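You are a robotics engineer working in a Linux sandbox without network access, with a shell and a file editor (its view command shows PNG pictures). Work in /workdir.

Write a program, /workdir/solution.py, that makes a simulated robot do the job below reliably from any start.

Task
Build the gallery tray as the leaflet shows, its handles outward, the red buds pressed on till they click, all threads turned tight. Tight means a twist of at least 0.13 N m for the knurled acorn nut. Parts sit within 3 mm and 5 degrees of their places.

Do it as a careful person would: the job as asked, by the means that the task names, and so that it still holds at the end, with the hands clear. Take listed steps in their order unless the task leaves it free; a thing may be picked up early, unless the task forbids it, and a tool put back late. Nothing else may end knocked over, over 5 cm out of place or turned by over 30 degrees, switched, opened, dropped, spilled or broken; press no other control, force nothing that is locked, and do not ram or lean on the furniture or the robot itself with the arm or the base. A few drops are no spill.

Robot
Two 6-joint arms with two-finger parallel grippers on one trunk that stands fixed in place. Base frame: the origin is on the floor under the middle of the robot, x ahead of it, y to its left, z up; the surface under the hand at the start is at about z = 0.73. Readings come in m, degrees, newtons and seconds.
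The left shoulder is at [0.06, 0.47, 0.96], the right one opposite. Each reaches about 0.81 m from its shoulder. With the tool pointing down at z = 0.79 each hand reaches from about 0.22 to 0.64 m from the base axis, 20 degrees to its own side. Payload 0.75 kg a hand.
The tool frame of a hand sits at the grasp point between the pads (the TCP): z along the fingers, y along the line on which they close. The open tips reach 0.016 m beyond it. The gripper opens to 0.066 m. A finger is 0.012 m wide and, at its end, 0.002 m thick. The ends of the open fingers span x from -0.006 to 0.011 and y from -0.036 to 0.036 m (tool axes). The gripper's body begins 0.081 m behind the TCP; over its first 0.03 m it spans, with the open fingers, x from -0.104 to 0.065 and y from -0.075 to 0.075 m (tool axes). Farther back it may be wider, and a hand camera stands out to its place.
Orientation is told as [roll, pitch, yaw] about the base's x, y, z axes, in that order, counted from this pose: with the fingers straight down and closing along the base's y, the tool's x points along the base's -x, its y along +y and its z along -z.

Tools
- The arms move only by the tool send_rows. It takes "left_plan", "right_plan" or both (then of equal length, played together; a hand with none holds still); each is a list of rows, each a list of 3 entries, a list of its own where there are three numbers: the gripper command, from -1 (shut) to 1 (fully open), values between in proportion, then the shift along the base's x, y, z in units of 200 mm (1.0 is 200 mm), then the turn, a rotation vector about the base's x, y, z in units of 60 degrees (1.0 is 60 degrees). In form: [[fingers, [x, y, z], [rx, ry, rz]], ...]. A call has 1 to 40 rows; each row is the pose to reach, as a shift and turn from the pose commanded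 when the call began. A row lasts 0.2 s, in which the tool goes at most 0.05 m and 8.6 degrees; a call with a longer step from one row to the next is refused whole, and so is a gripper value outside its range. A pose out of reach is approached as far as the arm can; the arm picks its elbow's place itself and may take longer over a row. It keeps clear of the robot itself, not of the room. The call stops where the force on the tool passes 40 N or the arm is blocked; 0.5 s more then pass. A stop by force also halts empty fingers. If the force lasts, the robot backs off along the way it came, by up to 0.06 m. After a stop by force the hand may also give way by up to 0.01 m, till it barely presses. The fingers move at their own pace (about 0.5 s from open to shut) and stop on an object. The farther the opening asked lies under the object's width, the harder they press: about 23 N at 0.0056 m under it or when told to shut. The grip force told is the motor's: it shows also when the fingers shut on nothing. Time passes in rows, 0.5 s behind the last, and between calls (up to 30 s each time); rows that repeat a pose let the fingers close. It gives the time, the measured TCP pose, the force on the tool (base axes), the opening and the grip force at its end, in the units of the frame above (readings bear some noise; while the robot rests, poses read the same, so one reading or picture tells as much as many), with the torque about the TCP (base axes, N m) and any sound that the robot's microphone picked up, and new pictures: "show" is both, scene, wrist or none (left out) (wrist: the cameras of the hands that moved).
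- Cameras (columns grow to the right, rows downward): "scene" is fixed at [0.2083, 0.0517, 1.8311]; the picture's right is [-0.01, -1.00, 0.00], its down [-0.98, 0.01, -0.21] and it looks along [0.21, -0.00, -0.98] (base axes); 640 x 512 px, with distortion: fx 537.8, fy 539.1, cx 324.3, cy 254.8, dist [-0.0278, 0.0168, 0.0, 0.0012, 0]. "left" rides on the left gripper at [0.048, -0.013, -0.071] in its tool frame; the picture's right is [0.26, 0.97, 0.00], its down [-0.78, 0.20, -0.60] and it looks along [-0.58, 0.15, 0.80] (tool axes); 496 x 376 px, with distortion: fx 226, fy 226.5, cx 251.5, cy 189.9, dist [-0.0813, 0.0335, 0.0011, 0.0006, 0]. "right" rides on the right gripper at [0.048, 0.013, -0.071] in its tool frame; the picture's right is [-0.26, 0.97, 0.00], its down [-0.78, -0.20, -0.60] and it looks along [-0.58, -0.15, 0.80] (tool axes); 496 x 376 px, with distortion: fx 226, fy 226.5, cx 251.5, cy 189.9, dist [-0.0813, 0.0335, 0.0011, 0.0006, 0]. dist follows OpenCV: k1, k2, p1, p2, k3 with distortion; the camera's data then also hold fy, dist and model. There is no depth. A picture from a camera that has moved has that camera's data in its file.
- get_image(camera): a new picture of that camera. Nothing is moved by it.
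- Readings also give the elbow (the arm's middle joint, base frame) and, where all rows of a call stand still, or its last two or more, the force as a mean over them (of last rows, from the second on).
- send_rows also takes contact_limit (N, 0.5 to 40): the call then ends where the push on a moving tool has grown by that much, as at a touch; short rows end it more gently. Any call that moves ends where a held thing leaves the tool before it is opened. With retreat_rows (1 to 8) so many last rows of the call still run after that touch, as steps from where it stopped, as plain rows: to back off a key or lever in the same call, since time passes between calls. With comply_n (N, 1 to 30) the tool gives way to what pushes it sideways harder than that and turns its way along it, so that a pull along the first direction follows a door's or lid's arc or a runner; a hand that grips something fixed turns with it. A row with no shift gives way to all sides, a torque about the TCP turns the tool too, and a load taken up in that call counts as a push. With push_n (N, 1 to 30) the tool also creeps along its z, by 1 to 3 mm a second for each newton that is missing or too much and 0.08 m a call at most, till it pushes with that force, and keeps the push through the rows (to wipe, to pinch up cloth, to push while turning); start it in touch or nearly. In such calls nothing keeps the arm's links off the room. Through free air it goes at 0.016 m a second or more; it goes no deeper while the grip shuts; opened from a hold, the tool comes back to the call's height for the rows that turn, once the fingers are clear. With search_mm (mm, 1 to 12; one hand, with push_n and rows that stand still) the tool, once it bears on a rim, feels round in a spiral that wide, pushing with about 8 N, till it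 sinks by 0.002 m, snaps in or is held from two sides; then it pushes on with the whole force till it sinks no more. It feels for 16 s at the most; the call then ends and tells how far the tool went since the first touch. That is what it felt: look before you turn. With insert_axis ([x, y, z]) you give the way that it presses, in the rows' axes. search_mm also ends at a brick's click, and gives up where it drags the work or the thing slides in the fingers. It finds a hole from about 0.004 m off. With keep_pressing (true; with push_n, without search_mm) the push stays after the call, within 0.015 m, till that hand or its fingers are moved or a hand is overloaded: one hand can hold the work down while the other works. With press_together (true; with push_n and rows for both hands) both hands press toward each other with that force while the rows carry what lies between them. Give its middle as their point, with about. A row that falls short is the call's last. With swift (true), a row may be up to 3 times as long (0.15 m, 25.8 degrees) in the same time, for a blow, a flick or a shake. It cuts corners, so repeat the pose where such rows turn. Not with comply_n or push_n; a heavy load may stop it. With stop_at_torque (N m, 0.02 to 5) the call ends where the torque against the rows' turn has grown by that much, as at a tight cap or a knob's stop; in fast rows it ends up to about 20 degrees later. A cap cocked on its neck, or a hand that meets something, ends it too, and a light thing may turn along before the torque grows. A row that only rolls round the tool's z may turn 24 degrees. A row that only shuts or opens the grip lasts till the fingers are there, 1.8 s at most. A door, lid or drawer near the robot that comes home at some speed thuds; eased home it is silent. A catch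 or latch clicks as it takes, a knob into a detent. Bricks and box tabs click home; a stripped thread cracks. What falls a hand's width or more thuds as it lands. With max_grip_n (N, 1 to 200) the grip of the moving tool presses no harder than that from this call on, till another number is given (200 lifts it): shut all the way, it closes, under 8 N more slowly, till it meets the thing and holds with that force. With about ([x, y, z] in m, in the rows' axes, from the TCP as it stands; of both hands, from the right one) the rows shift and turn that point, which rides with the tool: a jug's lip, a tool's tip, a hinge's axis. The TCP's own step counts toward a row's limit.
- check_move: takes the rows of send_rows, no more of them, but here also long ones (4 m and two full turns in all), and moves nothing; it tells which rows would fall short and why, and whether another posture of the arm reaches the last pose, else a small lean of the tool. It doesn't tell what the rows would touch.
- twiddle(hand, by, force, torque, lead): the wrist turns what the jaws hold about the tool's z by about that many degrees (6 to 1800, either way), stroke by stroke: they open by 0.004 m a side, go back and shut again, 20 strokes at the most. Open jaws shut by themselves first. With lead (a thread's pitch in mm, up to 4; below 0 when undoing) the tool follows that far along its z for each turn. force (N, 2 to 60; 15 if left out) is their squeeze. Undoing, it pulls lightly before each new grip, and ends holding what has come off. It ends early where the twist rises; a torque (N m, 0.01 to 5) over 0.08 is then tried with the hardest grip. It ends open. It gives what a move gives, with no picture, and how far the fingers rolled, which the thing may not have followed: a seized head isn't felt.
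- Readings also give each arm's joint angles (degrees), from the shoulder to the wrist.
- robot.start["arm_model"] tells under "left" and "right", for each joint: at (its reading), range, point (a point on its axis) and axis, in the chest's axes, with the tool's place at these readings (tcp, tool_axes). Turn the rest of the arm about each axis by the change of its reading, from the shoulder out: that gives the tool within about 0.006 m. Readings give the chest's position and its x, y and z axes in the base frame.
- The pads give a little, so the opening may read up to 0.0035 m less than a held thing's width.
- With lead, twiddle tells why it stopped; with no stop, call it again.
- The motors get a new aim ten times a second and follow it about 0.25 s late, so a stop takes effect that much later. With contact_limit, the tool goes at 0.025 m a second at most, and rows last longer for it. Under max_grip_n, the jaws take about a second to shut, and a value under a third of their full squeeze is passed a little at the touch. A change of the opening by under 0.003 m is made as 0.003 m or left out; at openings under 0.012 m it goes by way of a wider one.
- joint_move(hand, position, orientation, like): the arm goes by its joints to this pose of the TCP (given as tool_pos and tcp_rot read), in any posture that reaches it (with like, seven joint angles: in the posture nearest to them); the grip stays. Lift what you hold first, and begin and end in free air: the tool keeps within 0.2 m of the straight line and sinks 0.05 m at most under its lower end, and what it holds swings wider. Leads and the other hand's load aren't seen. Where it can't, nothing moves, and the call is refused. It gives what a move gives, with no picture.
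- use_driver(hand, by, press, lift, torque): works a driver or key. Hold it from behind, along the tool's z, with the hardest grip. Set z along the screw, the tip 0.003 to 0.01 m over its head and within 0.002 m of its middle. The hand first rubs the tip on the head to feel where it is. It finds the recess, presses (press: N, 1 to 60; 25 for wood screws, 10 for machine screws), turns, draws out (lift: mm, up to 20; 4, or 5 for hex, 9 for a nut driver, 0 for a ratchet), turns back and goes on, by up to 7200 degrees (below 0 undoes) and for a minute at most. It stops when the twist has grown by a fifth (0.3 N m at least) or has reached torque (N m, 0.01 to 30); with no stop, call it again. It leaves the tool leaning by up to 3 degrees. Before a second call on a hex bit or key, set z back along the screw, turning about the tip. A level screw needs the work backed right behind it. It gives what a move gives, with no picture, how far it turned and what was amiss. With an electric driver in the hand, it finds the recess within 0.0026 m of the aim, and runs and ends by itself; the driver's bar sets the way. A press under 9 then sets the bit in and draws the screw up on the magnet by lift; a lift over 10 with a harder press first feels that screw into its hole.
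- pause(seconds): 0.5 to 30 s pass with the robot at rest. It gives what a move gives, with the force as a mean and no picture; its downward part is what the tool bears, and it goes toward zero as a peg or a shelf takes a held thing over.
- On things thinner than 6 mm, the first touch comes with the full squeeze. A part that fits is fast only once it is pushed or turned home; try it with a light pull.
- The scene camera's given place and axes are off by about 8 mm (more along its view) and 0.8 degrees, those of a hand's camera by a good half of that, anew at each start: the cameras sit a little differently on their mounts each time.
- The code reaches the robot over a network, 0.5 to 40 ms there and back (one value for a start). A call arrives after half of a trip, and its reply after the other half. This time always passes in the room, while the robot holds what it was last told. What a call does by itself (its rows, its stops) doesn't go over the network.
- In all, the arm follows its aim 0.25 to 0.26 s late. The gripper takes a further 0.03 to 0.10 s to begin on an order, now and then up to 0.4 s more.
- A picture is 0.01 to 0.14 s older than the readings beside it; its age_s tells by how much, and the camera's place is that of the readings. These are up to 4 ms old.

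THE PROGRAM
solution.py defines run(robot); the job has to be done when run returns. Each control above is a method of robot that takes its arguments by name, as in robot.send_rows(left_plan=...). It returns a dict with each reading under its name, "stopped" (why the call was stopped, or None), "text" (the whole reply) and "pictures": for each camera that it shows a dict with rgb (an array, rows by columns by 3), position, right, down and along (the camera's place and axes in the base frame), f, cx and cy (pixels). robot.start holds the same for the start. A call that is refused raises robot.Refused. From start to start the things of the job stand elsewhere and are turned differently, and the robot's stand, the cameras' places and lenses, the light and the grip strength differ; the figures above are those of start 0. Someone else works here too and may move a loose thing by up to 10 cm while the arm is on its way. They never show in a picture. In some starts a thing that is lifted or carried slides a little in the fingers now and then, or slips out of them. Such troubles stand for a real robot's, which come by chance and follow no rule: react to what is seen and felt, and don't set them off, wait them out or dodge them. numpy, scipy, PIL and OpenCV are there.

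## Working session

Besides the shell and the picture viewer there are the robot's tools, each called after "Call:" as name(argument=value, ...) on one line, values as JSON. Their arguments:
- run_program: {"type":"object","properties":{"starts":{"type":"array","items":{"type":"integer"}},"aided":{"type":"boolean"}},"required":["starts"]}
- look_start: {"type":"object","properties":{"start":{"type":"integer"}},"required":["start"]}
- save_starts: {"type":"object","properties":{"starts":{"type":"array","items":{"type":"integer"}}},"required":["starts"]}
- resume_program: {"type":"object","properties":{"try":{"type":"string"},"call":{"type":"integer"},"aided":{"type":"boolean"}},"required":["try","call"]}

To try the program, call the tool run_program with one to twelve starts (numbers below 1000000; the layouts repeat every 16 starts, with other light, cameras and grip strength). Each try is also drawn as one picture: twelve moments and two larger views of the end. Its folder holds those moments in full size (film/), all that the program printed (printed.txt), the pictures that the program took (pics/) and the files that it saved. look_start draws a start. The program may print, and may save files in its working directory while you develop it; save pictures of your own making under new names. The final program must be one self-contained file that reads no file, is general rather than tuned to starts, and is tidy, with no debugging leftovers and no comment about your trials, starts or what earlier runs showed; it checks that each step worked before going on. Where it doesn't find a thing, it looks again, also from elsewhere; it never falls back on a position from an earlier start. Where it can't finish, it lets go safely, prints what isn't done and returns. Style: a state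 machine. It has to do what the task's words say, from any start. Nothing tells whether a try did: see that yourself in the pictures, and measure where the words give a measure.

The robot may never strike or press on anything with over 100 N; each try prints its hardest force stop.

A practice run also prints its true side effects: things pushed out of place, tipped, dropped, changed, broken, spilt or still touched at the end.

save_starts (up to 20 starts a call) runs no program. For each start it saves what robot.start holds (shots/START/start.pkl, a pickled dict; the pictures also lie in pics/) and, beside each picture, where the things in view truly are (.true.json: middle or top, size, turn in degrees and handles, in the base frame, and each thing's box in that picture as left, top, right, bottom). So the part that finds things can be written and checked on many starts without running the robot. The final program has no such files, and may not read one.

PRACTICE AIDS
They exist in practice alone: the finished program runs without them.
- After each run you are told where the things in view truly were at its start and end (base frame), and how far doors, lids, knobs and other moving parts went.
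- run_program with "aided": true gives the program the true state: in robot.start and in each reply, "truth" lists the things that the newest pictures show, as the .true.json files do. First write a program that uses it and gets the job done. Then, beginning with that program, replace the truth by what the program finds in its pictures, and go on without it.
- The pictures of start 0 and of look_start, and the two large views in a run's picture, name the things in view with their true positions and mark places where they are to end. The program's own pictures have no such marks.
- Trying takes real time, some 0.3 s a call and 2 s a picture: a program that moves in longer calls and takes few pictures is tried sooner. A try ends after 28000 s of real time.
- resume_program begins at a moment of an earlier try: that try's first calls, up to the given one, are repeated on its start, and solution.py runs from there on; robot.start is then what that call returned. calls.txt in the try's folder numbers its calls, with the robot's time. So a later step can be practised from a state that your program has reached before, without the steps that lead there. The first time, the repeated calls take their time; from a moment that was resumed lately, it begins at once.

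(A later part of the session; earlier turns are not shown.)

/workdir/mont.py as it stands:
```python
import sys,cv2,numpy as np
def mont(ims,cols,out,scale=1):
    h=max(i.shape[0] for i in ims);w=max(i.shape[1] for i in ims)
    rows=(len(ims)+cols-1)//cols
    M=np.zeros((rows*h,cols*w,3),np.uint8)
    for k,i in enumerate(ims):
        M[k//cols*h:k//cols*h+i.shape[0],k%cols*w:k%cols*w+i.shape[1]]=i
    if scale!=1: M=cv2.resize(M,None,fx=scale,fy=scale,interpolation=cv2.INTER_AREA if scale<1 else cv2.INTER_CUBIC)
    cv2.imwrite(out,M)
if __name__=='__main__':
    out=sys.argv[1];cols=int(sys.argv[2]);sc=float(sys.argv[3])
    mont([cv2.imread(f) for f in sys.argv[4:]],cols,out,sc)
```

Call:
run_program(starts=[16,17,22,23,24,25], aided=true)

```text
start 16: the program ran to its end; ended at 667 s after 389 calls; force stops 0; side effects: none; picture: runs/032_start16/film.png
truly, at the start (base frame, m): cast foot frame middle [0.54, 0.045, 0.779], turned -90.0 degrees; chased oblong plate middle [0.54, 0.338, 0.747], turned -90.0 degrees; baluster middle [0.403, 0.175, 0.755], turned -90.0 degrees; baluster middle [0.349, 0.185, 0.755], turned 39.0 degrees; baluster middle [0.427, 0.282, 0.755], turned -90.0 degrees; baluster middle [0.285, 0.18, 0.738], turned 89.0 degrees; baluster middle [0.335, 0.08, 0.755], turned -31.0 degrees; baluster middle [0.349, 0.455, 0.755], turned 113.0 degrees; gallery rail middle [0.54, -0.252, 0.751], turned -90.0 degrees; scroll handle middle [0.372, -0.306, 0.756], turned -90.0 degrees; scroll handle middle [0.372, 0.396, 0.756], turned 90.0 degrees; rosette middle [0.391, -0.095, 0.744], turned -135.0 degrees; rosette middle [0.329, 0.135, 0.744], turned -148.0 degrees; knurled acorn nut middle [0.314, -0.144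, 0.749], turned 62.0 degrees; knurled acorn nut middle [0.377, -0.253, 0.749], turned -16.0 degrees; knurled acorn nut middle [0.288, -0.021, 0.739], turned -105.0 degrees
truly, at the end (base frame, m): cast foot frame middle [0.511, 0.331, 0.779], turned -92.0 degrees; chased oblong plate middle [0.51, 0.332, 0.769], turned -92.0 degrees; baluster middle [0.463, 0.22, 0.78], turned -82.0 degrees; baluster middle [0.439, 0.334, 0.78], turned 83.0 degrees; baluster middle [0.469, 0.445, 0.78], turned -100.0 degrees; baluster middle [0.285, 0.18, 0.738], turned 89.0 degrees; baluster middle [0.553, 0.217, 0.78], turned -22.0 degrees; baluster middle [0.559, 0.442, 0.78], turned 68.0 degrees; gallery rail middle [0.54, -0.252, 0.751], turned -90.0 degrees; scroll handle middle [0.372, -0.306, 0.756], turned -90.0 degrees; scroll handle middle [0.349, 0.302, 0.756], turned 165.0 degrees; rosette middle [0.391, -0.095, 0.744], turned -135.0 degrees; rosette middle [0.329, 0.135, 0.744], turned -148.0 degrees; knurled acorn nut middle [0.314, -0.144, 0.749], turned 62.0 degrees; knurled acorn nut middle [0.377, -0.253, 0.749], turned -15.0 degrees; knurled acorn nut middle [0.288, -0.021, 0.739], turned -105.0 degrees
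Setback in step "baluster": the baluster is not where it was.
  (call 237)
Setback in step "baluster": the baluster is not where it was.
  (call 260)
Giving up: no loose baluster is to be found.
  (call 386)
Not done: 1 x baluster, 1 x rail, 2 x handle, 4 x nut, 2 x rosette, 2 x bud
state baluster calls 389 sim 667s real 1190s cpu 38s setbacks 3

start 17: the program ran to its end; ended at 997 s after 748 calls; force stops 0; side effects: gallery board is still touched; picture: runs/032_start17/film.png
truly, at the start (base frame, m): cast foot frame middle [0.54, 0.045, 0.779], turned -90.0 degrees; chased oblong plate middle [0.562, 0.33, 0.747], turned -88.0 degrees; baluster middle [0.403, 0.175, 0.755], turned -90.0 degrees; baluster middle [0.358, 0.268, 0.755], turned 39.0 degrees; baluster middle [0.375, 0.376, 0.755], turned 28.0 degrees; baluster middle [0.326, 0.023, 0.755], turned 138.0 degrees; baluster middle [0.312, -0.062, 0.755], turned 3.0 degrees; baluster middle [0.296, 0.297, 0.745], turned -90.0 degrees; gallery rail middle [0.54, -0.252, 0.751], turned -90.0 degrees; scroll handle middle [0.372, -0.306, 0.756], turned -90.0 degrees; scroll handle middle [0.398, 0.486, 0.756], turned 20.0 degrees; rosette middle [0.366, -0.08, 0.744], turned -59.0 degrees; rosette middle [0.319, 0.078, 0.744], turned -180.0 degrees; knurled acorn nut middle [0.335, -0.021, 0.749], turned -178.0 degrees; knurled acorn nut middle [0.419, -0.236, 0.749], turned -102.0 degrees; knurled acorn nut middle [0.396, -0.144, 0.749], turned -3.0 degrees
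truly, at the end (base frame, m): cast foot frame middle [0.499, 0.347, 0.779], turned -97.0 degrees; chased oblong plate middle [0.499, 0.348, 0.769], turned -97.0 degrees; baluster middle [0.441, 0.243, 0.78], turned -87.0 degrees; baluster middle [0.558, 0.453, 0.78], turned 41.0 degrees; baluster middle [0.469, 0.465, 0.78], turned 19.0 degrees; baluster middle [0.53, 0.231, 0.78], turned -178.0 degrees; baluster middle [0.428, 0.357, 0.78], turned 92.0 degrees; baluster middle [0.571, 0.339, 0.78], turned -135.0 degrees; gallery rail middle [0.501, 0.348, 0.799], turned -97.0 degrees; scroll handle middle [0.516, 0.474, 0.819], turned 82.0 degrees; scroll handle middle [0.483, 0.221, 0.819], turned -97.0 degrees; rosette middle [0.316, -0.053, 0.744], turned -64.0 degrees; rosette middle [0.284, 0.109, 0.744], turned 175.0 degrees; knurled acorn nut middle [0.291, 0.006, 0.749], turned -93.0 degrees; knurled acorn nut middle [0.343, -0.208, 0.749], turned 164.0 degrees; knurled acorn nut middle [0.452, -0.368, 0.749], turned -179.0 degrees
Setback in step "plate": the plate does not go on.
  (call 146)
Setback in step "plate": the plate is not where it was.
  (call 162)
Setback in step "baluster": the baluster does not go on.
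  (call 296)
Setback in step "handle": the frame is not where it was.
  (call 595)
Setback in step "nut": the nut is not where it was.
  (call 666)
Setback in step "nut": the fingers did not close on the nut.
  (call 689)
Setback in step "nut": the nut is not where it was.
  (call 701)
Setback while freeing the hands: a pose is out of reach.
Setback while freeing the hands: a pose is out of reach.
Setback while freeing the hands: a pose is out of reach.
Setback in step "nut": the nut is not where it was.
  (call 736)
Setback in step "nut": the nut is not where it was.
  (call 746)
HALT setbacks
state nut calls 748 sim 998s real 2656s cpu 77s setbacks 9

start 22: the program ran to its end; ended at 1065 s after 677 calls; force stops 0; side effects: none; picture: runs/032_start22/film.png
truly, at the start (base frame, m): cast foot frame middle [0.54, 0.045, 0.779], turned -90.0 degrees; chased oblong plate middle [0.585, 0.34, 0.747], turned -96.0 degrees; baluster middle [0.431, 0.169, 0.755], turned -75.0 degrees; baluster middle [0.325, 0.02, 0.755], turned 102.0 degrees; baluster middle [0.418, 0.48, 0.755], turned -27.0 degrees; baluster middle [0.346, 0.155, 0.755], turned 82.0 degrees; baluster middle [0.344, 0.207, 0.755], turned -179.0 degrees; baluster middle [0.451, 0.334, 0.755], turned -46.0 degrees; gallery rail middle [0.54, -0.252, 0.751], turned -90.0 degrees; scroll handle middle [0.389, -0.335, 0.756], turned -54.0 degrees; scroll handle middle [0.351, 0.328, 0.756], turned -145.0 degrees; rosette middle [0.403, -0.09, 0.744], turned -90.0 degrees; rosette middle [0.305, 0.19, 0.741], turned 36.0 degrees; knurled acorn nut middle [0.273, -0.121, 0.739], turned 109.0 degrees; knurled acorn nut middle [0.425, -0.2, 0.749], turned 140.0 degrees; knurled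 acorn nut middle [0.295, -0.157, 0.739], turned -178.0 degrees
truly, at the end (base frame, m): cast foot frame middle [0.514, 0.311, 0.779], turned -92.0 degrees; chased oblong plate middle [0.513, 0.312, 0.769], turned -92.0 degrees; baluster middle [0.586, 0.31, 0.78], turned -152.0 degrees; baluster middle [0.556, 0.198, 0.78], turned 145.0 degrees; baluster middle [0.466, 0.201, 0.78], turned 65.0 degrees; gallery rail middle [0.513, 0.312, 0.799], turned -92.0 degrees; scroll handle middle [0.517, 0.439, 0.819], turned 89.0 degrees; scroll handle middle [0.509, 0.184, 0.819], turned -92.0 degrees; rosette middle [0.351, 0.218, 0.744], turned -15.0 degrees; rosette middle [0.304, 0.19, 0.74], turned 32.0 degrees; knurled acorn nut middle [0.273, -0.121, 0.739], turned 109.0 degrees; knurled acorn nut middle [0.35, 0.157, 0.752], turned -85.0 degrees; knurled acorn nut middle [0.295, -0.157, 0.739], turned -178.0 degrees; knurled acorn nut middle [0.353, 0.094, 0.752], turned -155.0 degrees; enamel bud middle [0.515, 0.053, 0.75], turned -93.0 degrees; enamel bud middle [0.273, 0.113, 0.738], turned -68.0 degrees
Setback in step "nut": there is no way to take the nut.
  (call 501)
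Setback in step "nut": the frame is not where it was.
  (call 522)
Setback in step "nut": there is no way to take the nut.
  (call 536)
Setback in step "nut": the nut is not where it was.
  (call 547)
Setback in step "nut": there is no way to take the nut.
  (call 581)
Setback in step "nut": the nut is not where it was.
  (call 614)
Setback in step "nut": the nut cannot be made out.
  (call 633)
Setback in step "nut": there is no way to take the nut.
  (call 671)
Setback in step "nut": there is no way to take the nut.
  (call 675)
HALT setbacks
state nut calls 677 sim 1065s real 2277s cpu 83s setbacks 9

start 23: the program ran to its end; ended at 501 s after 286 calls; force stops 1, the hardest at 40 N; side effects: none; picture: runs/032_start23/film.png
truly, at the start (base frame, m): cast foot frame middle [0.59, 0.045, 0.779], turned -90.0 degrees; chased oblong plate middle [0.59, 0.338, 0.747], turned -90.0 degrees; baluster middle [0.453, 0.175, 0.755], turned -90.0 degrees; baluster middle [0.362, 0.093, 0.755], turned -64.0 degrees; baluster middle [0.363, 0.283, 0.755], turned -147.0 degrees; baluster middle [0.331, 0.241, 0.738], turned -82.0 degrees; baluster middle [0.401, 0.168, 0.755], turned 3.0 degrees; baluster middle [0.337, 0.321, 0.738], turned 91.0 degrees; gallery rail middle [0.59, -0.252, 0.751], turned -90.0 degrees; scroll handle middle [0.412, -0.39, 0.756], turned -56.0 degrees; scroll handle middle [0.437, 0.449, 0.756], turned 179.0 degrees; rosette middle [0.468, -0.077, 0.744], turned -60.0 degrees; rosette middle [0.355, -0.02, 0.741], turned 13.0 degrees; knurled acorn nut middle [0.391, 0.023, 0.749], turned -171.0 degrees; knurled acorn nut middle [0.436, -0.247, 0.749], turned 172.0 degrees; knurled acorn nut middle [0.473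, -0.167, 0.749], turned -59.0 degrees
truly, at the end (base frame, m): cast foot frame middle [0.557, 0.063, 0.779], turned -89.0 degrees; chased oblong plate middle [0.557, 0.063, 0.769], turned -89.0 degrees; baluster middle [0.381, 0.22, 0.755], turned -75.0 degrees; baluster middle [0.363, 0.283, 0.755], turned -147.0 degrees; baluster middle [0.331, 0.241, 0.738], turned -82.0 degrees; baluster middle [0.401, 0.168, 0.755], turned 3.0 degrees; baluster middle [0.337, 0.321, 0.738], turned 91.0 degrees; gallery rail middle [0.611, -0.317, 0.751], turned -79.0 degrees; scroll handle middle [0.412, -0.39, 0.756], turned -56.0 degrees; scroll handle middle [0.44, -0.022, 0.745], turned 54.0 degrees; rosette middle [0.375, 0.388, 0.744], turned -78.0 degrees; knurled acorn nut middle [0.436, -0.245, 0.749], turned 83.0 degrees; knurled acorn nut middle [0.47, -0.168, 0.749], turned -148.0 degrees; knurled acorn nut middle [0.346, -0.241, 0.742], turned 151.0 degrees; gallery board middle [0.525, 0.045, 0.738], turned -90.0 degrees; leaflet middle [0.804, 0.069, 0.863], turned -90.0 degrees
Setback in step "make_room": stopped in row 18 (left hand): the held thing left the tool; the commanded pose is now the measured one.
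  (call 105)
Setback in step "make_room": stopped in row 5 (right hand): the force on the tool passed its limit at 40 N (the readings are from after the stop); the commanded pose is now the measured one.
  (call 137)
Setback in step "make_room": the fingers did not close on the rosette.
  (call 153)
Setback in step "make_room": stopped in row 5 (right hand): the arm was blocked; the commanded pose is now the measured one.
  (call 188)
Setback in step "make_room": the bud cannot be made out.
  (call 211)
Setback in step "plate": the plate is not down on its seat.
  (call 278)
Setback in step "plate": there is no way to take the plate.
  (call 280)
Setback in step "plate": there is no way to take the plate.
  (call 282)
Setback in step "plate": there is no way to take the plate.
  (call 284)
HALT setbacks
state plate calls 286 sim 502s real 1000s cpu 37s setbacks 9

start 24: the program ran to its end; ended at 521 s after 243 calls; force stops 0; side effects: none; picture: runs/032_start24/film.png
truly, at the start (base frame, m): cast foot frame middle [0.54, 0.045, 0.779], turned -90.0 degrees; chased oblong plate middle [0.569, 0.425, 0.747], turned -76.0 degrees; baluster middle [0.378, 0.169, 0.755], turned 20.0 degrees; baluster middle [0.281, 0.261, 0.738], turned -95.0 degrees; baluster middle [0.387, 0.309, 0.755], turned 134.0 degrees; baluster middle [0.327, 0.095, 0.755], turned 153.0 degrees; baluster middle [0.356, 0.206, 0.755], turned 127.0 degrees; baluster middle [0.301, 0.311, 0.745], turned 87.0 degrees; gallery rail middle [0.54, -0.252, 0.751], turned -90.0 degrees; scroll handle middle [0.348, -0.327, 0.756], turned -144.0 degrees; scroll handle middle [0.36, 0.365, 0.756], turned 95.0 degrees; rosette middle [0.403, -0.09, 0.744], turned -90.0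 degrees; rosette middle [0.306, -0.139, 0.741], turned -33.0 degrees; knurled acorn nut middle [0.315, -0.017, 0.749], turned 42.0 degrees; knurled acorn nut middle [0.392, -0.229, 0.749], turned 60.0 degrees; knurled acorn nut middle [0.276, -0.028, 0.739], turned -49.0 degrees
truly, at the end (base frame, m): cast foot frame middle [0.542, 0.044, 0.779], turned -90.0 degrees; chased oblong plate middle [0.543, 0.043, 0.769], turned -90.0 degrees; baluster middle [0.378, 0.169, 0.755], turned 20.0 degrees; baluster middle [0.281, 0.261, 0.738], turned -95.0 degrees; baluster middle [0.387, 0.309, 0.755], turned 134.0 degrees; baluster middle [0.327, 0.095, 0.755], turned 153.0 degrees; baluster middle [0.356, 0.206, 0.755], turned 127.0 degrees; baluster middle [0.301, 0.311, 0.745], turned 87.0 degrees; gallery rail middle [0.54, -0.252, 0.751], turned -90.0 degrees; scroll handle middle [0.348, -0.327, 0.756], turned -144.0 degrees; scroll handle middle [0.352, 0.402, 0.756], turned 180.0 degrees; rosette middle [0.403, -0.09, 0.744], turned -90.0 degrees; rosette middle [0.306, -0.139, 0.741], turned -32.0 degrees; knurled acorn nut middle [0.314, -0.013, 0.749], turned 107.0 degrees; knurled acorn nut middle [0.395, -0.231, 0.749], turned -28.0 degrees; knurled acorn nut middle [0.276, -0.028, 0.739], turned -49.0 degrees
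Setback in step "plate": the frame is not where it was.
  (call 118)
Giving up: no loose frame is to be found.
  (call 240)
Not done: 1 x plate, 6 x baluster, 1 x rail, 2 x handle, 4 x nut, 2 x rosette, 2 x bud
state plate calls 243 sim 521s real 829s cpu 69s setbacks 2

start 25: the program ran to its end; ended at 706 s after 508 calls; force stops 12, the hardest at 67 N; side effects: gallery board is still touched; picture: runs/032_start25/film.png
truly, at the start (base frame, m): cast foot frame middle [0.545, 0.053, 0.779], turned -89.0 degrees; chased oblong plate middle [0.572, 0.346, 0.747], turned 100.0 degrees; baluster middle [0.407, 0.181, 0.755], turned -89.0 degrees; baluster middle [0.406, 0.236, 0.755], turned -89.0 degrees; baluster middle [0.397, 0.355, 0.755], turned 16.0 degrees; baluster middle [0.295, 0.039, 0.738], turned -89.0 degrees; baluster middle [0.304, 0.205, 0.745], turned 66.0 degrees; baluster middle [0.392, 0.286, 0.755], turned 58.0 degrees; gallery rail middle [0.548, -0.244, 0.751], turned -89.0 degrees; scroll handle middle [0.399, -0.333, 0.756], turned 80.0 degrees; scroll handle middle [0.359, 0.461, 0.756], turned -109.0 degrees; rosette middle [0.41, -0.084, 0.744], turned -89.0 degrees; rosette middle [0.322, -0.019, 0.744], turned -65.0 degrees; knurled acorn nut middle [0.297, 0.118, 0.739], turned 135.0 degrees; knurled acorn nut middle [0.394, -0.22, 0.749], turned 169.0 degrees; knurled acorn nut middle [0.32, 0.149, 0.749], turned 77.0 degrees
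truly, at the end (base frame, m): cast foot frame middle [0.524, 0.349, 0.779], turned -92.0 degrees; chased oblong plate middle [0.523, 0.35, 0.769], turned 88.0 degrees; baluster middle [0.476, 0.239, 0.78], turned -81.0 degrees; baluster middle [0.596, 0.347, 0.78], turned -127.0 degrees; baluster middle [0.347, 0.217, 0.748], turned 45.0 degrees; baluster middle [0.572, 0.46, 0.78], turned 95.0 degrees; baluster middle [0.453, 0.351, 0.78], turned 67.0 degrees; gallery rail middle [0.549, -0.245, 0.751], turned -89.0 degrees; scroll handle middle [0.4, -0.333, 0.756], turned 80.0 degrees; scroll handle middle [0.359, 0.461, 0.756], turned -109.0 degrees; rosette middle [0.41, -0.084, 0.744], turned -89.0 degrees; rosette middle [0.322, -0.019, 0.744], turned -65.0 degrees; knurled acorn nut middle [0.297, 0.118, 0.739], turned 135.0 degrees; knurled acorn nut middle [0.394, -0.217, 0.749], turned 90.0 degrees; knurled acorn nut middle [0.287, -0.369, 0.739], turned 18.0 degrees; enamel bud middle [0.331, -0.177, 0.748], turned -48.0 degrees
p "baluster": the fingers did not close on the baluster.
  (call 481)
Setback in step "baluster": stopped in row 2 (left hand): the force on the tool passed its limit at 44 N (the readings are from after the stop); the commanded pose is now the measured one.
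  (call 488)
Setback while freeing the hands: stopped in row 3 (left hand): the force on the tool passed its limit at 50 N (the readings are from after the stop); the commanded pose is now the measured one.
Setback while freeing the hands: stopped in row 3 (left hand): the force on the tool passed its limit at 52 N (the readings are from after the stop); the commanded pose is now the measured one.
Setback while freeing the hands: stopped in row 3 (left hand): the force on the tool passed its limit at 52 N (the readings are from after the stop); the commanded pose is now the measured one.
Setback in step "baluster": stopped in row 3 (left hand): the force on the tool passed its limit at 51 N (the readings are from after the stop); the commanded pose is now the measured one.
  (call 495)
Setback while freeing the hands: stopped in row 3 (left hand): the force on the tool passed its limit at 50 N (the readings are from after the stop); the commanded pose is now the measured one.
Setback while freeing the hands: stopped in row 3 (left hand): the force on the tool passed its limit at 57 N (the readings are from after the stop); the commanded pose is now the measured one.
Setback while freeing the hands: stopped in row 3 (left hand): the force on the tool passed its limit at 62 N (the readings are from after the stop); the commanded pose is now the measured one.
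Setback in step "baluster": stopped in row 3 (left hand): the force on the tool passed its limit at 56 N (the readings are from after the stop); the commanded pose is now the measured one.
  (call 502)
Setback while freeing the hands: stopped in row 3 (left hand): the force on the tool passed its limit at 59 N (the readings are from after the stop); the commanded pose is now the measured one.
Setback while freeing the hands: stopped in row 3 (left hand): the force on the tool passed its limit at 67 N (the readings are from after the stop); the commanded pose is now the measured one.
Setback while freeing the hands: stopped in row 3 (left hand): the force on the tool passed its limit at 50 N (the readings are from after the stop); the commanded pose is now the measured one.
HALT setbacks
state baluster calls 508 sim 706s real 1871s cpu 53s setbacks 9
```

```bash
cd /workdir; tail -2 v/w2.log; ./tt 032_start16 228 275; grep -n "add balu\|forget \[balu" runs/032_start16/trace.txt | cut -c1-100 | head -40
```

```text
5163 0.95 [0.4274 0.8428]
done 5450
 228 315.6 go l 2 [311.7 149.7 851.1] miss [4.9 15.4 22. ] [4. -3.6 2.4] op65.8 Fz1
 229 315.6 look l 229 fing*:0.45/52X plat:0.95/146 fram:0.00/50X balu:0.39/26X balu:0.11/51X | frame[-1. 1.5 0.1]t0/0
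 230 322.0 go l 2 [274.5 182.9 769.2] miss [-5.8 0.7 49.8] [0.8 0.7 -0.2] op29.8 Fz3
 231 322.0 look l 231 fing*:0.12/46X hand:0.41/210X balu:0.45/47X | 
 232 326.1 go l 2 [289.2 176.8 852.3] miss [13.1 20. 23.1] [7.2 -2.9 4.3] op65.8 Fz-0
 233 326.1 look l 233 fing*:0.20/52X plat:0.74/66 rail:0.17/24X hand:0.00/39X | 
 234 330.8 go l 2 [274.5 183.2 772. ] miss [-19.5 11. 24. ] [1.6 3.7 -0.9] op29.8 Fz2
 235 330.8 look l 235 fing*:0.39/51X fing*:0.29/46X balu:0.46/67X | 
 236 333.4 go l 3 [240.3 175.7 851.1] miss [8.5 -6.6 22.6] [0.7 -2.8 0.8] op65.8 Fz-0
 237 333.4 look l 237 fing*:0.23/52X fing*:0.08/52X hand:0.49/133X nut:0.33/39X balu:0.38/49X | 
 237 333.4 forget [baluster@[269 183 740]]
 237 333.4 SETBACK the baluster is not where it was
 238 334.3 fingers [0.066] -> 65.8
 239 335.7 go l 1 [248.5 168.7 899.8] miss [14. -11.4 16.8] [0.5 -3.3 0.7] op65.8 Fz-4
 239 335.7 ===== baluster
 240 337.4 go l 1 [276. 177. 889.1] miss [19.2 6.8 6.8] [3.1 -4.6 4. ] op65.8 Fz-1
 241 337.4 add baluster@[299 179 738] t91
 241 337.4 look l 241 fing*:0.14/52X | 
 241 337.4 transfer [[baluster@[299 179 738]]]
 241 337.4 grasp [baluster@[299 179 738],[left,right]]
 242 341.1 go l 2 [274.3 183.3 769.7] miss [-37.3 19.4 27.7] [2.8 9.1 -1. ] op29.8 Fz2
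 243 341.1 look l 243 fing*:0.04/51X fing*:0.20/46X balu:0.49/76X/s16 | 
 244 347.8 go l 3 [312.2 148.9 851. ] miss [43.6 42. -8.4] [15.3 -15.5 7.6] op65.8 Fz0
 245 347.8 look l 245 plat:0.86/341 fram:0.00/70X balu:0.00/16X balu:0.22/46X balu:0.01/47X balu:0.38/60X | frame[-1. 1.5 0.1]t0/0
 246 353.1 go l 3 [291.8 182.5 775. ] miss [7.8 45.8 4.4] [11.7 -3.9 6.2] op29.8 Fz1
 247 353.1 forget [rosette@[329 137 740]]
 247 353.1 look l 247 plat:0.53/112 fram:0.48/14X rose:0.00/16X | frame[-1. 1.5 0. ]t0/0
 248 357.4 go l 3 [292.9 182.9 774.6] miss [6.1 31.8 1.4] [8.4 -2.9 4.5] op29.8 Fz3
 249 357.4 look l 249 plat:0.60/89 fram:0.54/11 hand:0.35/63X | frame[-0.9 1.5 0.1]t0/0
 250 361.6 go l 3 [293. 182.7 774.4] miss [4.9 22.4 0.6] [5.7 -1.7 3.5] op29.8 Fz3
 251 361.6 look l 251 plat:0.16/44X fram:0.38/10X hand:0.35/26X | frame[-0.9 1.5 0.1]t0/0
 253 371.0 go l 3 [273.9 184. 768.9] miss [-31.7 0.9 31.6] [2.8 7.7 -4.2] op29.8 Fz2
 254 371.0 add rosette@[330 137 739] t1
 254 371.0 look l 254 fing*:0.24/51X fing*:0.17/46X balu:0.34/73X | 
 255 375.2 go l 2 [288.6 178.6 852.3] miss [31.1 4.2 13.3] [8.6 -7.1 3.9] op65.8 Fz-0
 256 375.2 look l 256 fing*:0.09/52X plat:0.93/46 rail:0.33/42X hand:0.00/44X | 
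 257 379.8 go l 2 [274.6 181.5 769.8] miss [-35.6 10.8 18.8] [1.4 8.5 -2.7] op29.8 Fz2
 258 379.8 look l 258 fing*:0.00/51X fing*:0.12/46X balu:0.41/82X/s27 | 
 259 381.6 go l 1 [241.1 176.5 851. ] miss [6. -14.7 15.3] [0.4 -1.3 -1.4] op65.8 Fz-4
 260 381.6 look l 260 fing*:0.16/52X fing*:0.27/52X hand:0.45/96X | 
 260 381.6 forget [baluster@[270 184 738]]
 260 381.6 SETBACK the baluster is not where it was
 261 382.6 fingers [0.066] -> 65.8
 262 384.1 go l 1 [247.5 161.3 900.4] miss [19.2 -21.8 9.8] [0.2 -3.8 -0.4] op65.8 Fz-4
 262 384.1 ===== baluster
 263 385.8 go l 1 [276. 177. 889.1] miss [28. 2.2 5.8] [3.8 -7.4 4.1] op65.8 Fz0
 264 385.8 look l 264 fing*:0.00/52X plat:0.86/16 | 
 265 388.2 go l 1 [303.6 12.7 889.1] miss [28.8 8.8 -35.9] [1.7 -6.7 6.1] op65.8 Fz0
 266 388.2 look l 266 nut:0.24/44X | 
 267 391.5 go l 1 [428.3 241.1 889.1] miss [14.2 7.2 -4.8] [4.6 -3.3 3.7] op65.8 Fz-3
 268 391.5 look l 268 plat:0.81/337 rail:0.33/51X fram:0.00/47X balu:0.18/48X | frame[-0.8 1.5 0. ]t0/0
 269 393.1 go l 1 [376.2 268.3 889.1] miss [10.1 3. 10.9] [3.9 -2. 2.8] op65.8 Fz-0
 270 393.1 look l 270 plat:0.81/302 rail:0.62/17 fram:0.00/53X balu:0.43/49X | frame[-0.8 1.5 0.1]t0/0
 271 396.2 go l 1 [423.3 15.7 880.9] miss [8.1 3.5 -35.5] [-0.3 -1.2 -0.9] op65.8 Fz2
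 272 396.2 forget [nut@[299 -130 746]]
 272 396.2 look l 272 rail:0.99/232 hand:0.16/26X nut:0.35/44X nut:0.00/21X | 
 273 398.8 go l 2 [482.9 60.6 889.1] miss [17.9 6.3 -27.5] [-0.2 -2.5 4. ] op65.8 Fz1
 274 398.8 look l 274 mat:0.28/58X plat:0.57/115 rail:0.91/164 balu:0.26/27X nut:0.24/24X | 
 275 402.9 go l 1 [297.8 429.2 889.1] miss [3.3 -4.8 52.1] [3.3 0.9 2.2] op65.8 Fz-0
25:  28   41.7   add baluster@[270 180 739] t86
26:  28   41.7   add baluster@[335  83 740] t1
41:  28   41.7   add baluster@[350 187 739] t2
42:  28   41.7   add baluster@[427 284 740] t3
43:  28   41.7   add baluster@[403 177 740] t2
46:  28   41.7   add baluster@[350 459 739] t3
172: 114  170.2     forget [baluster@[349 187 740]]
206: 135  196.3     add baluster@[349 189 740] t2
240: 156  222.8     forget [baluster@[270 180 739]]
274: 177  247.9     forget [baluster@[349 457 740]]
283: 183  255.2     add baluster@[348 457 740] t2
343: 225  304.1     add baluster@[269 184 739] t89
361: 237  333.4       forget [baluster@[269 183 740]]
371: 241  337.4     add baluster@[299 179 738] t91
397: 260  381.6       forget [baluster@[270 184 738]]
```

```bash
cd /workdir && ./trc runs/032_start16 186 228 175 | sed 's/  */ /g; s/\[ /[/g' | grep -v " find \|free_h\|let_go\| pick \| search"
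```

```text
 186 258.4 go l 1 [468.3 442.7 853.1] miss [0.6 0.8 0.1] [0.1 0. 0.1] op15.4 Fz1 q [2 21 102 4 58 -86]
 190 262.1 line_up 0.5 [-0. 0.5 0. ] h4.1
 191 263.6 sink 842.1 miss 1.5 off [-1. 0.2 -5.5] op15.4 Fz2
 191 263.6 slip_on -> True
 191 263.6 engage -> True
 191 263.6 push_home []
 192 265.1 go l 1 [468.3 442.7 828.8] miss [-0.5 0.1 -0.4] [-0.1 0.2 0.2] T op15.4 Fz2 q [2 24 104 4 54 -86]
 193 266.7 go l 1 [468.3 442.7 814.1] miss [-0.8 0.3 -0.4] [-0.1 0.2 0.2] T op15.4 Fz2 q [2 25 104 4 52 -86]
 194 268.2 go l 1 [468.3 442.7 799.3] miss [-0.5 0.3 -0.7] [0. 0.3 0. ] T op15.4 Fz2 q [2 27 105 4 50 -86]
 195 269.1 go l 1 [468.3 442.7 792.8] miss [0.8 0.3 3.3] [-0. -0.1 0.1] T op15.4 Fz11 q [2 28 105 4 49 -86]
 196 269.9 attach [baluster@[469 446 765],seat-baluster[112 45]]
 196 269.9 leave [seat-baluster[112 45]]
 197 270.8 fingers [0.0224] -> 22.4
 198 272.7 go l 1 [469.2 443.2 864.9] miss [-0.3 0.5 0.8] [0.1 -0.3 0.1] op22.4 Fz-3 q [2 20 102 4 59 -86]
 199 272.7 look l 199 plat:0.81/325 fram:0.00/82X balu:0.30/23X balu:0.00/31X | frame[-0.2 1.5 0.1]t0/0
 199 272.7 ===== baluster
 199 272.7 grasp [baluster@[348 457 740],[left]]
 200 275.7 go l 2 [349.4 453.9 798.3] miss [0.2 -0.2 0. ] [-0.3 0. 0.3] op30.4 Fz2 q [2 12 133 4 37 -70]
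 201 275.7 look l 201 plat:0.57/239 fram:0.04/30X balu:0.12/36X balu:0.03/45X | frame[-0.1 1.5 0.1]t0/0
 202 277.3 go l 1 [349.8 454. 776. ] miss [-2.7 1.1 -1.2] [0.1 0.6 -0.1] op30.4 Fz2 q [2 16 133 4 33 -69]
 203 278.2 line_up 0.4 [0.2 0.3 0. ] h3.6
 204 279.4 sink 771.0 miss -0.2 off [0.4 0.3 -0.2] op30.4 Fz2
 205 280.3 fingers [] -> 15.4
 205 280.3 mount [[seat-baluster[112 -45],seat-baluster[0 -72]]]
 205 280.3 engage []
 206 283.8 go l 2 [557.1 440.2 876.7] miss [0.1 -0.8 0.1] [0.2 -0.1 0.3] op15.4 Fz-1 q [2 35 74 4 73 -116]
 207 283.8 look l 207 plat:0.77/302 fram:0.11/49X balu:0.00/17X balu*:0.75/70 | frame[-0.1 1.5 0.1]t0/0 baluster[-0.5 1. -2.7]t2/1
 208 285.4 go l 1 [557.1 441.2 861.6] miss [0.6 1.5 0.8] [0. -0. 0.1] op15.4 Fz2 q [2 35 75 4 70 -116]
 209 285.4 look l 209 plat:0.73/307 fram:0.00/37X balu:0.15/23X balu*:0.56/74 | frame[-0.1 1.5 0.1]t0/0 baluster[-0.2 0.3 -3.3]t3/1
 209 285.4 slip_on [0]
 210 286.9 go l 1 [557.2 441.8 853.9] miss [0.3 0.9 0.1] [-0. -0. 0.1] op15.4 Fz3 q [2 36 76 4 69 -116]
 212 288.8 line_up 0.8 [-0.7 0.4 0. ] h3.9
 213 290.3 sink 842.9 miss 2.0 off [-0.2 0.2 -5. ] op15.4 Fz2
 213 290.3 slip_on -> True
 213 290.3 engage -> True
 213 290.3 push_home []
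 214 291.9 go l 1 [557.2 441.8 830. ] miss [-0.3 0.1 -0.3] [0. -0.1 -0.1] T op15.4 Fz2 q [2 38 78 4 65 -116]
 215 293.4 go l 1 [557.2 441.8 815. ] miss [-0.3 -0.2 -0.4] [-0. -0.3 -0.1] T op15.4 Fz2 q [2 39 79 4 63 -116]
 216 294.9 go l 1 [557.2 441.8 800.1] miss [-0.1 0. -1. ] [0. -0.1 -0.1] T op15.4 Fz2 q [2 41 79 4 61 -116]
 217 295.9 go l 1 [557.2 441.8 793.6] miss [0. -0.2 0.3] [0.1 0. 0. ] T op15.4 Fz2 q [2 41 79 4 61 -116]
 218 296.6 attach [baluster@[559 443 762],seat-baluster[112 -45]]
 218 296.6 leave [seat-baluster[112 -45]]
 219 297.8 fingers [0.0224] -> 22.2
 220 299.8 go l 1 [558.8 441.8 862.3] miss [0.3 0.7 -0. ] [0.1 -0.5 0.1] op22.2 Fz-3 q [2 35 76 4 69 -116]
 221 299.8 look l 221 plat:0.72/305 fram:0.15/37X balu:0.00/23X | frame[-1.1 1.6 0.1]t0/0
 221 299.8 ===== baluster
 222 302.1 go l 1 [360.4 444.9 889.2] miss [1.4 -0.5 1. ] [0.2 -0.1 -0.2] op65.8 Fz-1 q [11 1 124 -10 59 -67]
 223 302.1 look l 223 plat:0.93/291 fram:0.00/105X balu:0.39/40X balu:0.22/36X balu:0.29/45X | frame[-1. 1.5 0.1]t0/0
 224 304.1 go l 1 [274.7 366. 889.2] miss [0.6 -0.2 0. ] [-0.2 -0.2 -0.1] op65.8 Fz-1 q [32 -7 134 -7 62 -48]
 225 304.1 add baluster@[269 184 739] t89
 225 304.1 look l 225 fing*:0.40/52X plat:0.79/186 fram:0.00/22X balu:0.12/22X | frame[-1. 1.5 0.1]t0/0
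 225 304.1 transfer [[baluster@[269 185 739]]]
 225 304.1 grasp [baluster@[269 185 739],[left,right]]
 226 309.5 go l 2 [273.6 184.6 771.2] miss [1.5 0.6 51.3] [0.1 -0.7 0.8] op29.8 Fz2 q [68 15 133 -62 38 -55]
 227 309.5 look l 227 fing*:0.00/46X hand:0.45/245X balu:0.50/45X | 
 228 315.6 go l 2 [311.7 149.7 851.1] miss [4.9 15.4 22. ] [4. -3.6 2.4] op65.8 Fz1 q [51 34 81 -3 93 0]
```

```bash
cd /workdir && sed -n 226,227p runs/032_start16/calls.txt | cut -c1-600; grep -n "short\|clear of\|reach" runs/032_start16/calls.txt | head -5 | cut -c1-300; ls runs/032_start16; M=o python sv.py 032_start16 225 227 229 199
```

```text
226 309.5 s send_rows
227 309.6 s get_image
calls.txt
ck
film
film.png
pics
printed.txt
rows.pkl
snap
solution.py
trace.txt
```

View /workdir/v/m.png

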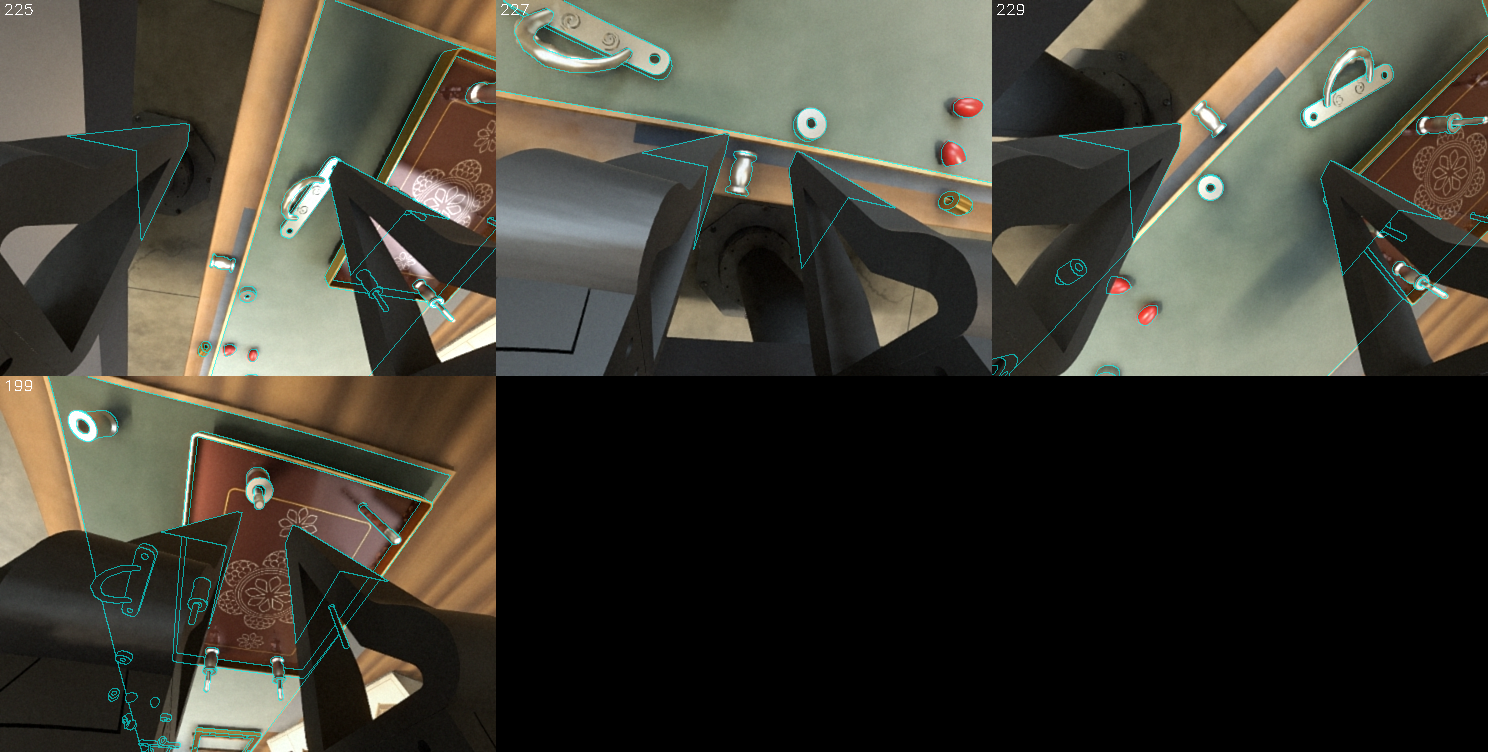

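```bash
cd /workdir && (python l5.py 032_start16 032_start17 032_start22 032_start23 032_start24 032_start25 > /tmp/l5.log 2>&1 &) ; ./tt 032_start17 84 125 160 | grep -v "^ [0-9]* [0-9.]* look r"
```

```text
 85 118.0 go l 1 [446.6 44.1 851.1] miss [0.4 1.6 -0.8] [0.3 0.2 0.3] op2.6 Fz-3
 86 118.0 look l 86 nut:0.47/84X plat*:0.31/123X/s22 | plate[-0.1 -1.2 -1. ]t0/1
 88 119.4 go l 1 [446.6 44.1 846.6] miss [-1.6 -1.8 -3. ] [-0.1 0.1 -0.5] op2.6 Fz-6
 89 119.4 look l 89 plat*:0.24/119X | plate[0. -1.1 -1.6]t0/1
 90 119.4 slip_on [1]
 91 120.9 go l 1 [446.7 44.2 844.1] miss [1.3 2. -0.6] [-0. -0.1 0.1] op2.6 Fz-4
 94 123.7 line_up 0.3 [0.1 0.1 0. ] h4.5
 95 125.5 sink 830.1 miss 8.4 off [0.1 -0.3 0.3] op2.6 Fz3
 96 125.5 look l 96 plat*:0.44/105X | plate[0.5 -0.4 -1. ]t0/1
 98 131.7 wiggle miss [3.2 -2.2 8.6]
 99 131.7 look l 99 plat*:0.28/120X | plate[-0.2 -1.9 -0.8]t1/1
 100 131.7 slip_on -> False
 101 133.5 go l 1 [451. 43. 851.] miss [-1.2 0. -1.3] [-0. 0.1 0.1] T op2.6 Fz-7
 102 134.9 go l 1 [446.9 44.4 867.5] miss [0.6 0.4 -0.9] [0.1 -0.2 -0.2] op2.6 Fz-6
 103 134.9 look l 103 plat*:0.30/99X | plate[-0.9 -0.9 -0.5]t0/0
 105 136.5 go l 1 [446.6 44.5 859. ] miss [-1.6 -0.9 1.3] [-0.2 0.2 0.1] op2.6 Fz-4
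 106 136.5 look l 106 hand:0.30/15X plat*:0.42/114X | plate[-0.2 -1. -0.8]t0/0
 108 138.1 go l 1 [446.5 44.7 851.3] miss [-0.6 -1. -0.3] [0.1 0.1 -0.1] op2.6 Fz-3
 109 138.1 look l 109 nut:0.49/84X plat*:0.33/114X | plate[-0.5 -1.3 -0.9]t0/1
 111 139.4 go l 1 [446.4 44.5 846.4] miss [-0.3 0.2 -1.2] [0.3 0.1 -0. ] op2.6 Fz-5
 112 139.4 look l 112 nut:0.27/88X plat*:0.30/116X | plate[-0.2 -0.1 -0.9]t0/1
 113 139.4 slip_on [2]
 114 140.9 go l 1 [446.6 44.6 844. ] miss [0.8 0.4 -0.5] [0. -0.3 -0. ] op2.6 Fz-5
 116 142.7 line_up 1.1 [1.1 -0.2 0. ] h5.9
 117 144.7 sink 830.0 miss 8.8 off [2. -1.1 1.4] op2.6 Fz3
 118 144.7 look l 118 nut:0.28/77X plat*:0.29/102X | plate[-0.8 -0.4 -0.9]t1/1
 120 150.9 wiggle miss [3. -2.6 9. ]
 121 150.9 look l 121 plat*:0.26/105X | plate[-0.7 -1.3 -1.3]t1/2
 122 150.9 slip_on -> False
 123 152.8 go l 1 [450.4 42.7 851.2] miss [0.1 -1.5 0.5] [-0.2 0. 0. ] T op2.6 Fz-7
 124 154.1 go l 1 [446.6 44.7 867.6] miss [1.2 0.1 -0.4] [0. -0.4 -0.1] op2.6 Fz-6
 125 154.1 look l 125 plat*:0.31/98X | plate[-0.7 0.1 -0.4]t0/0
```

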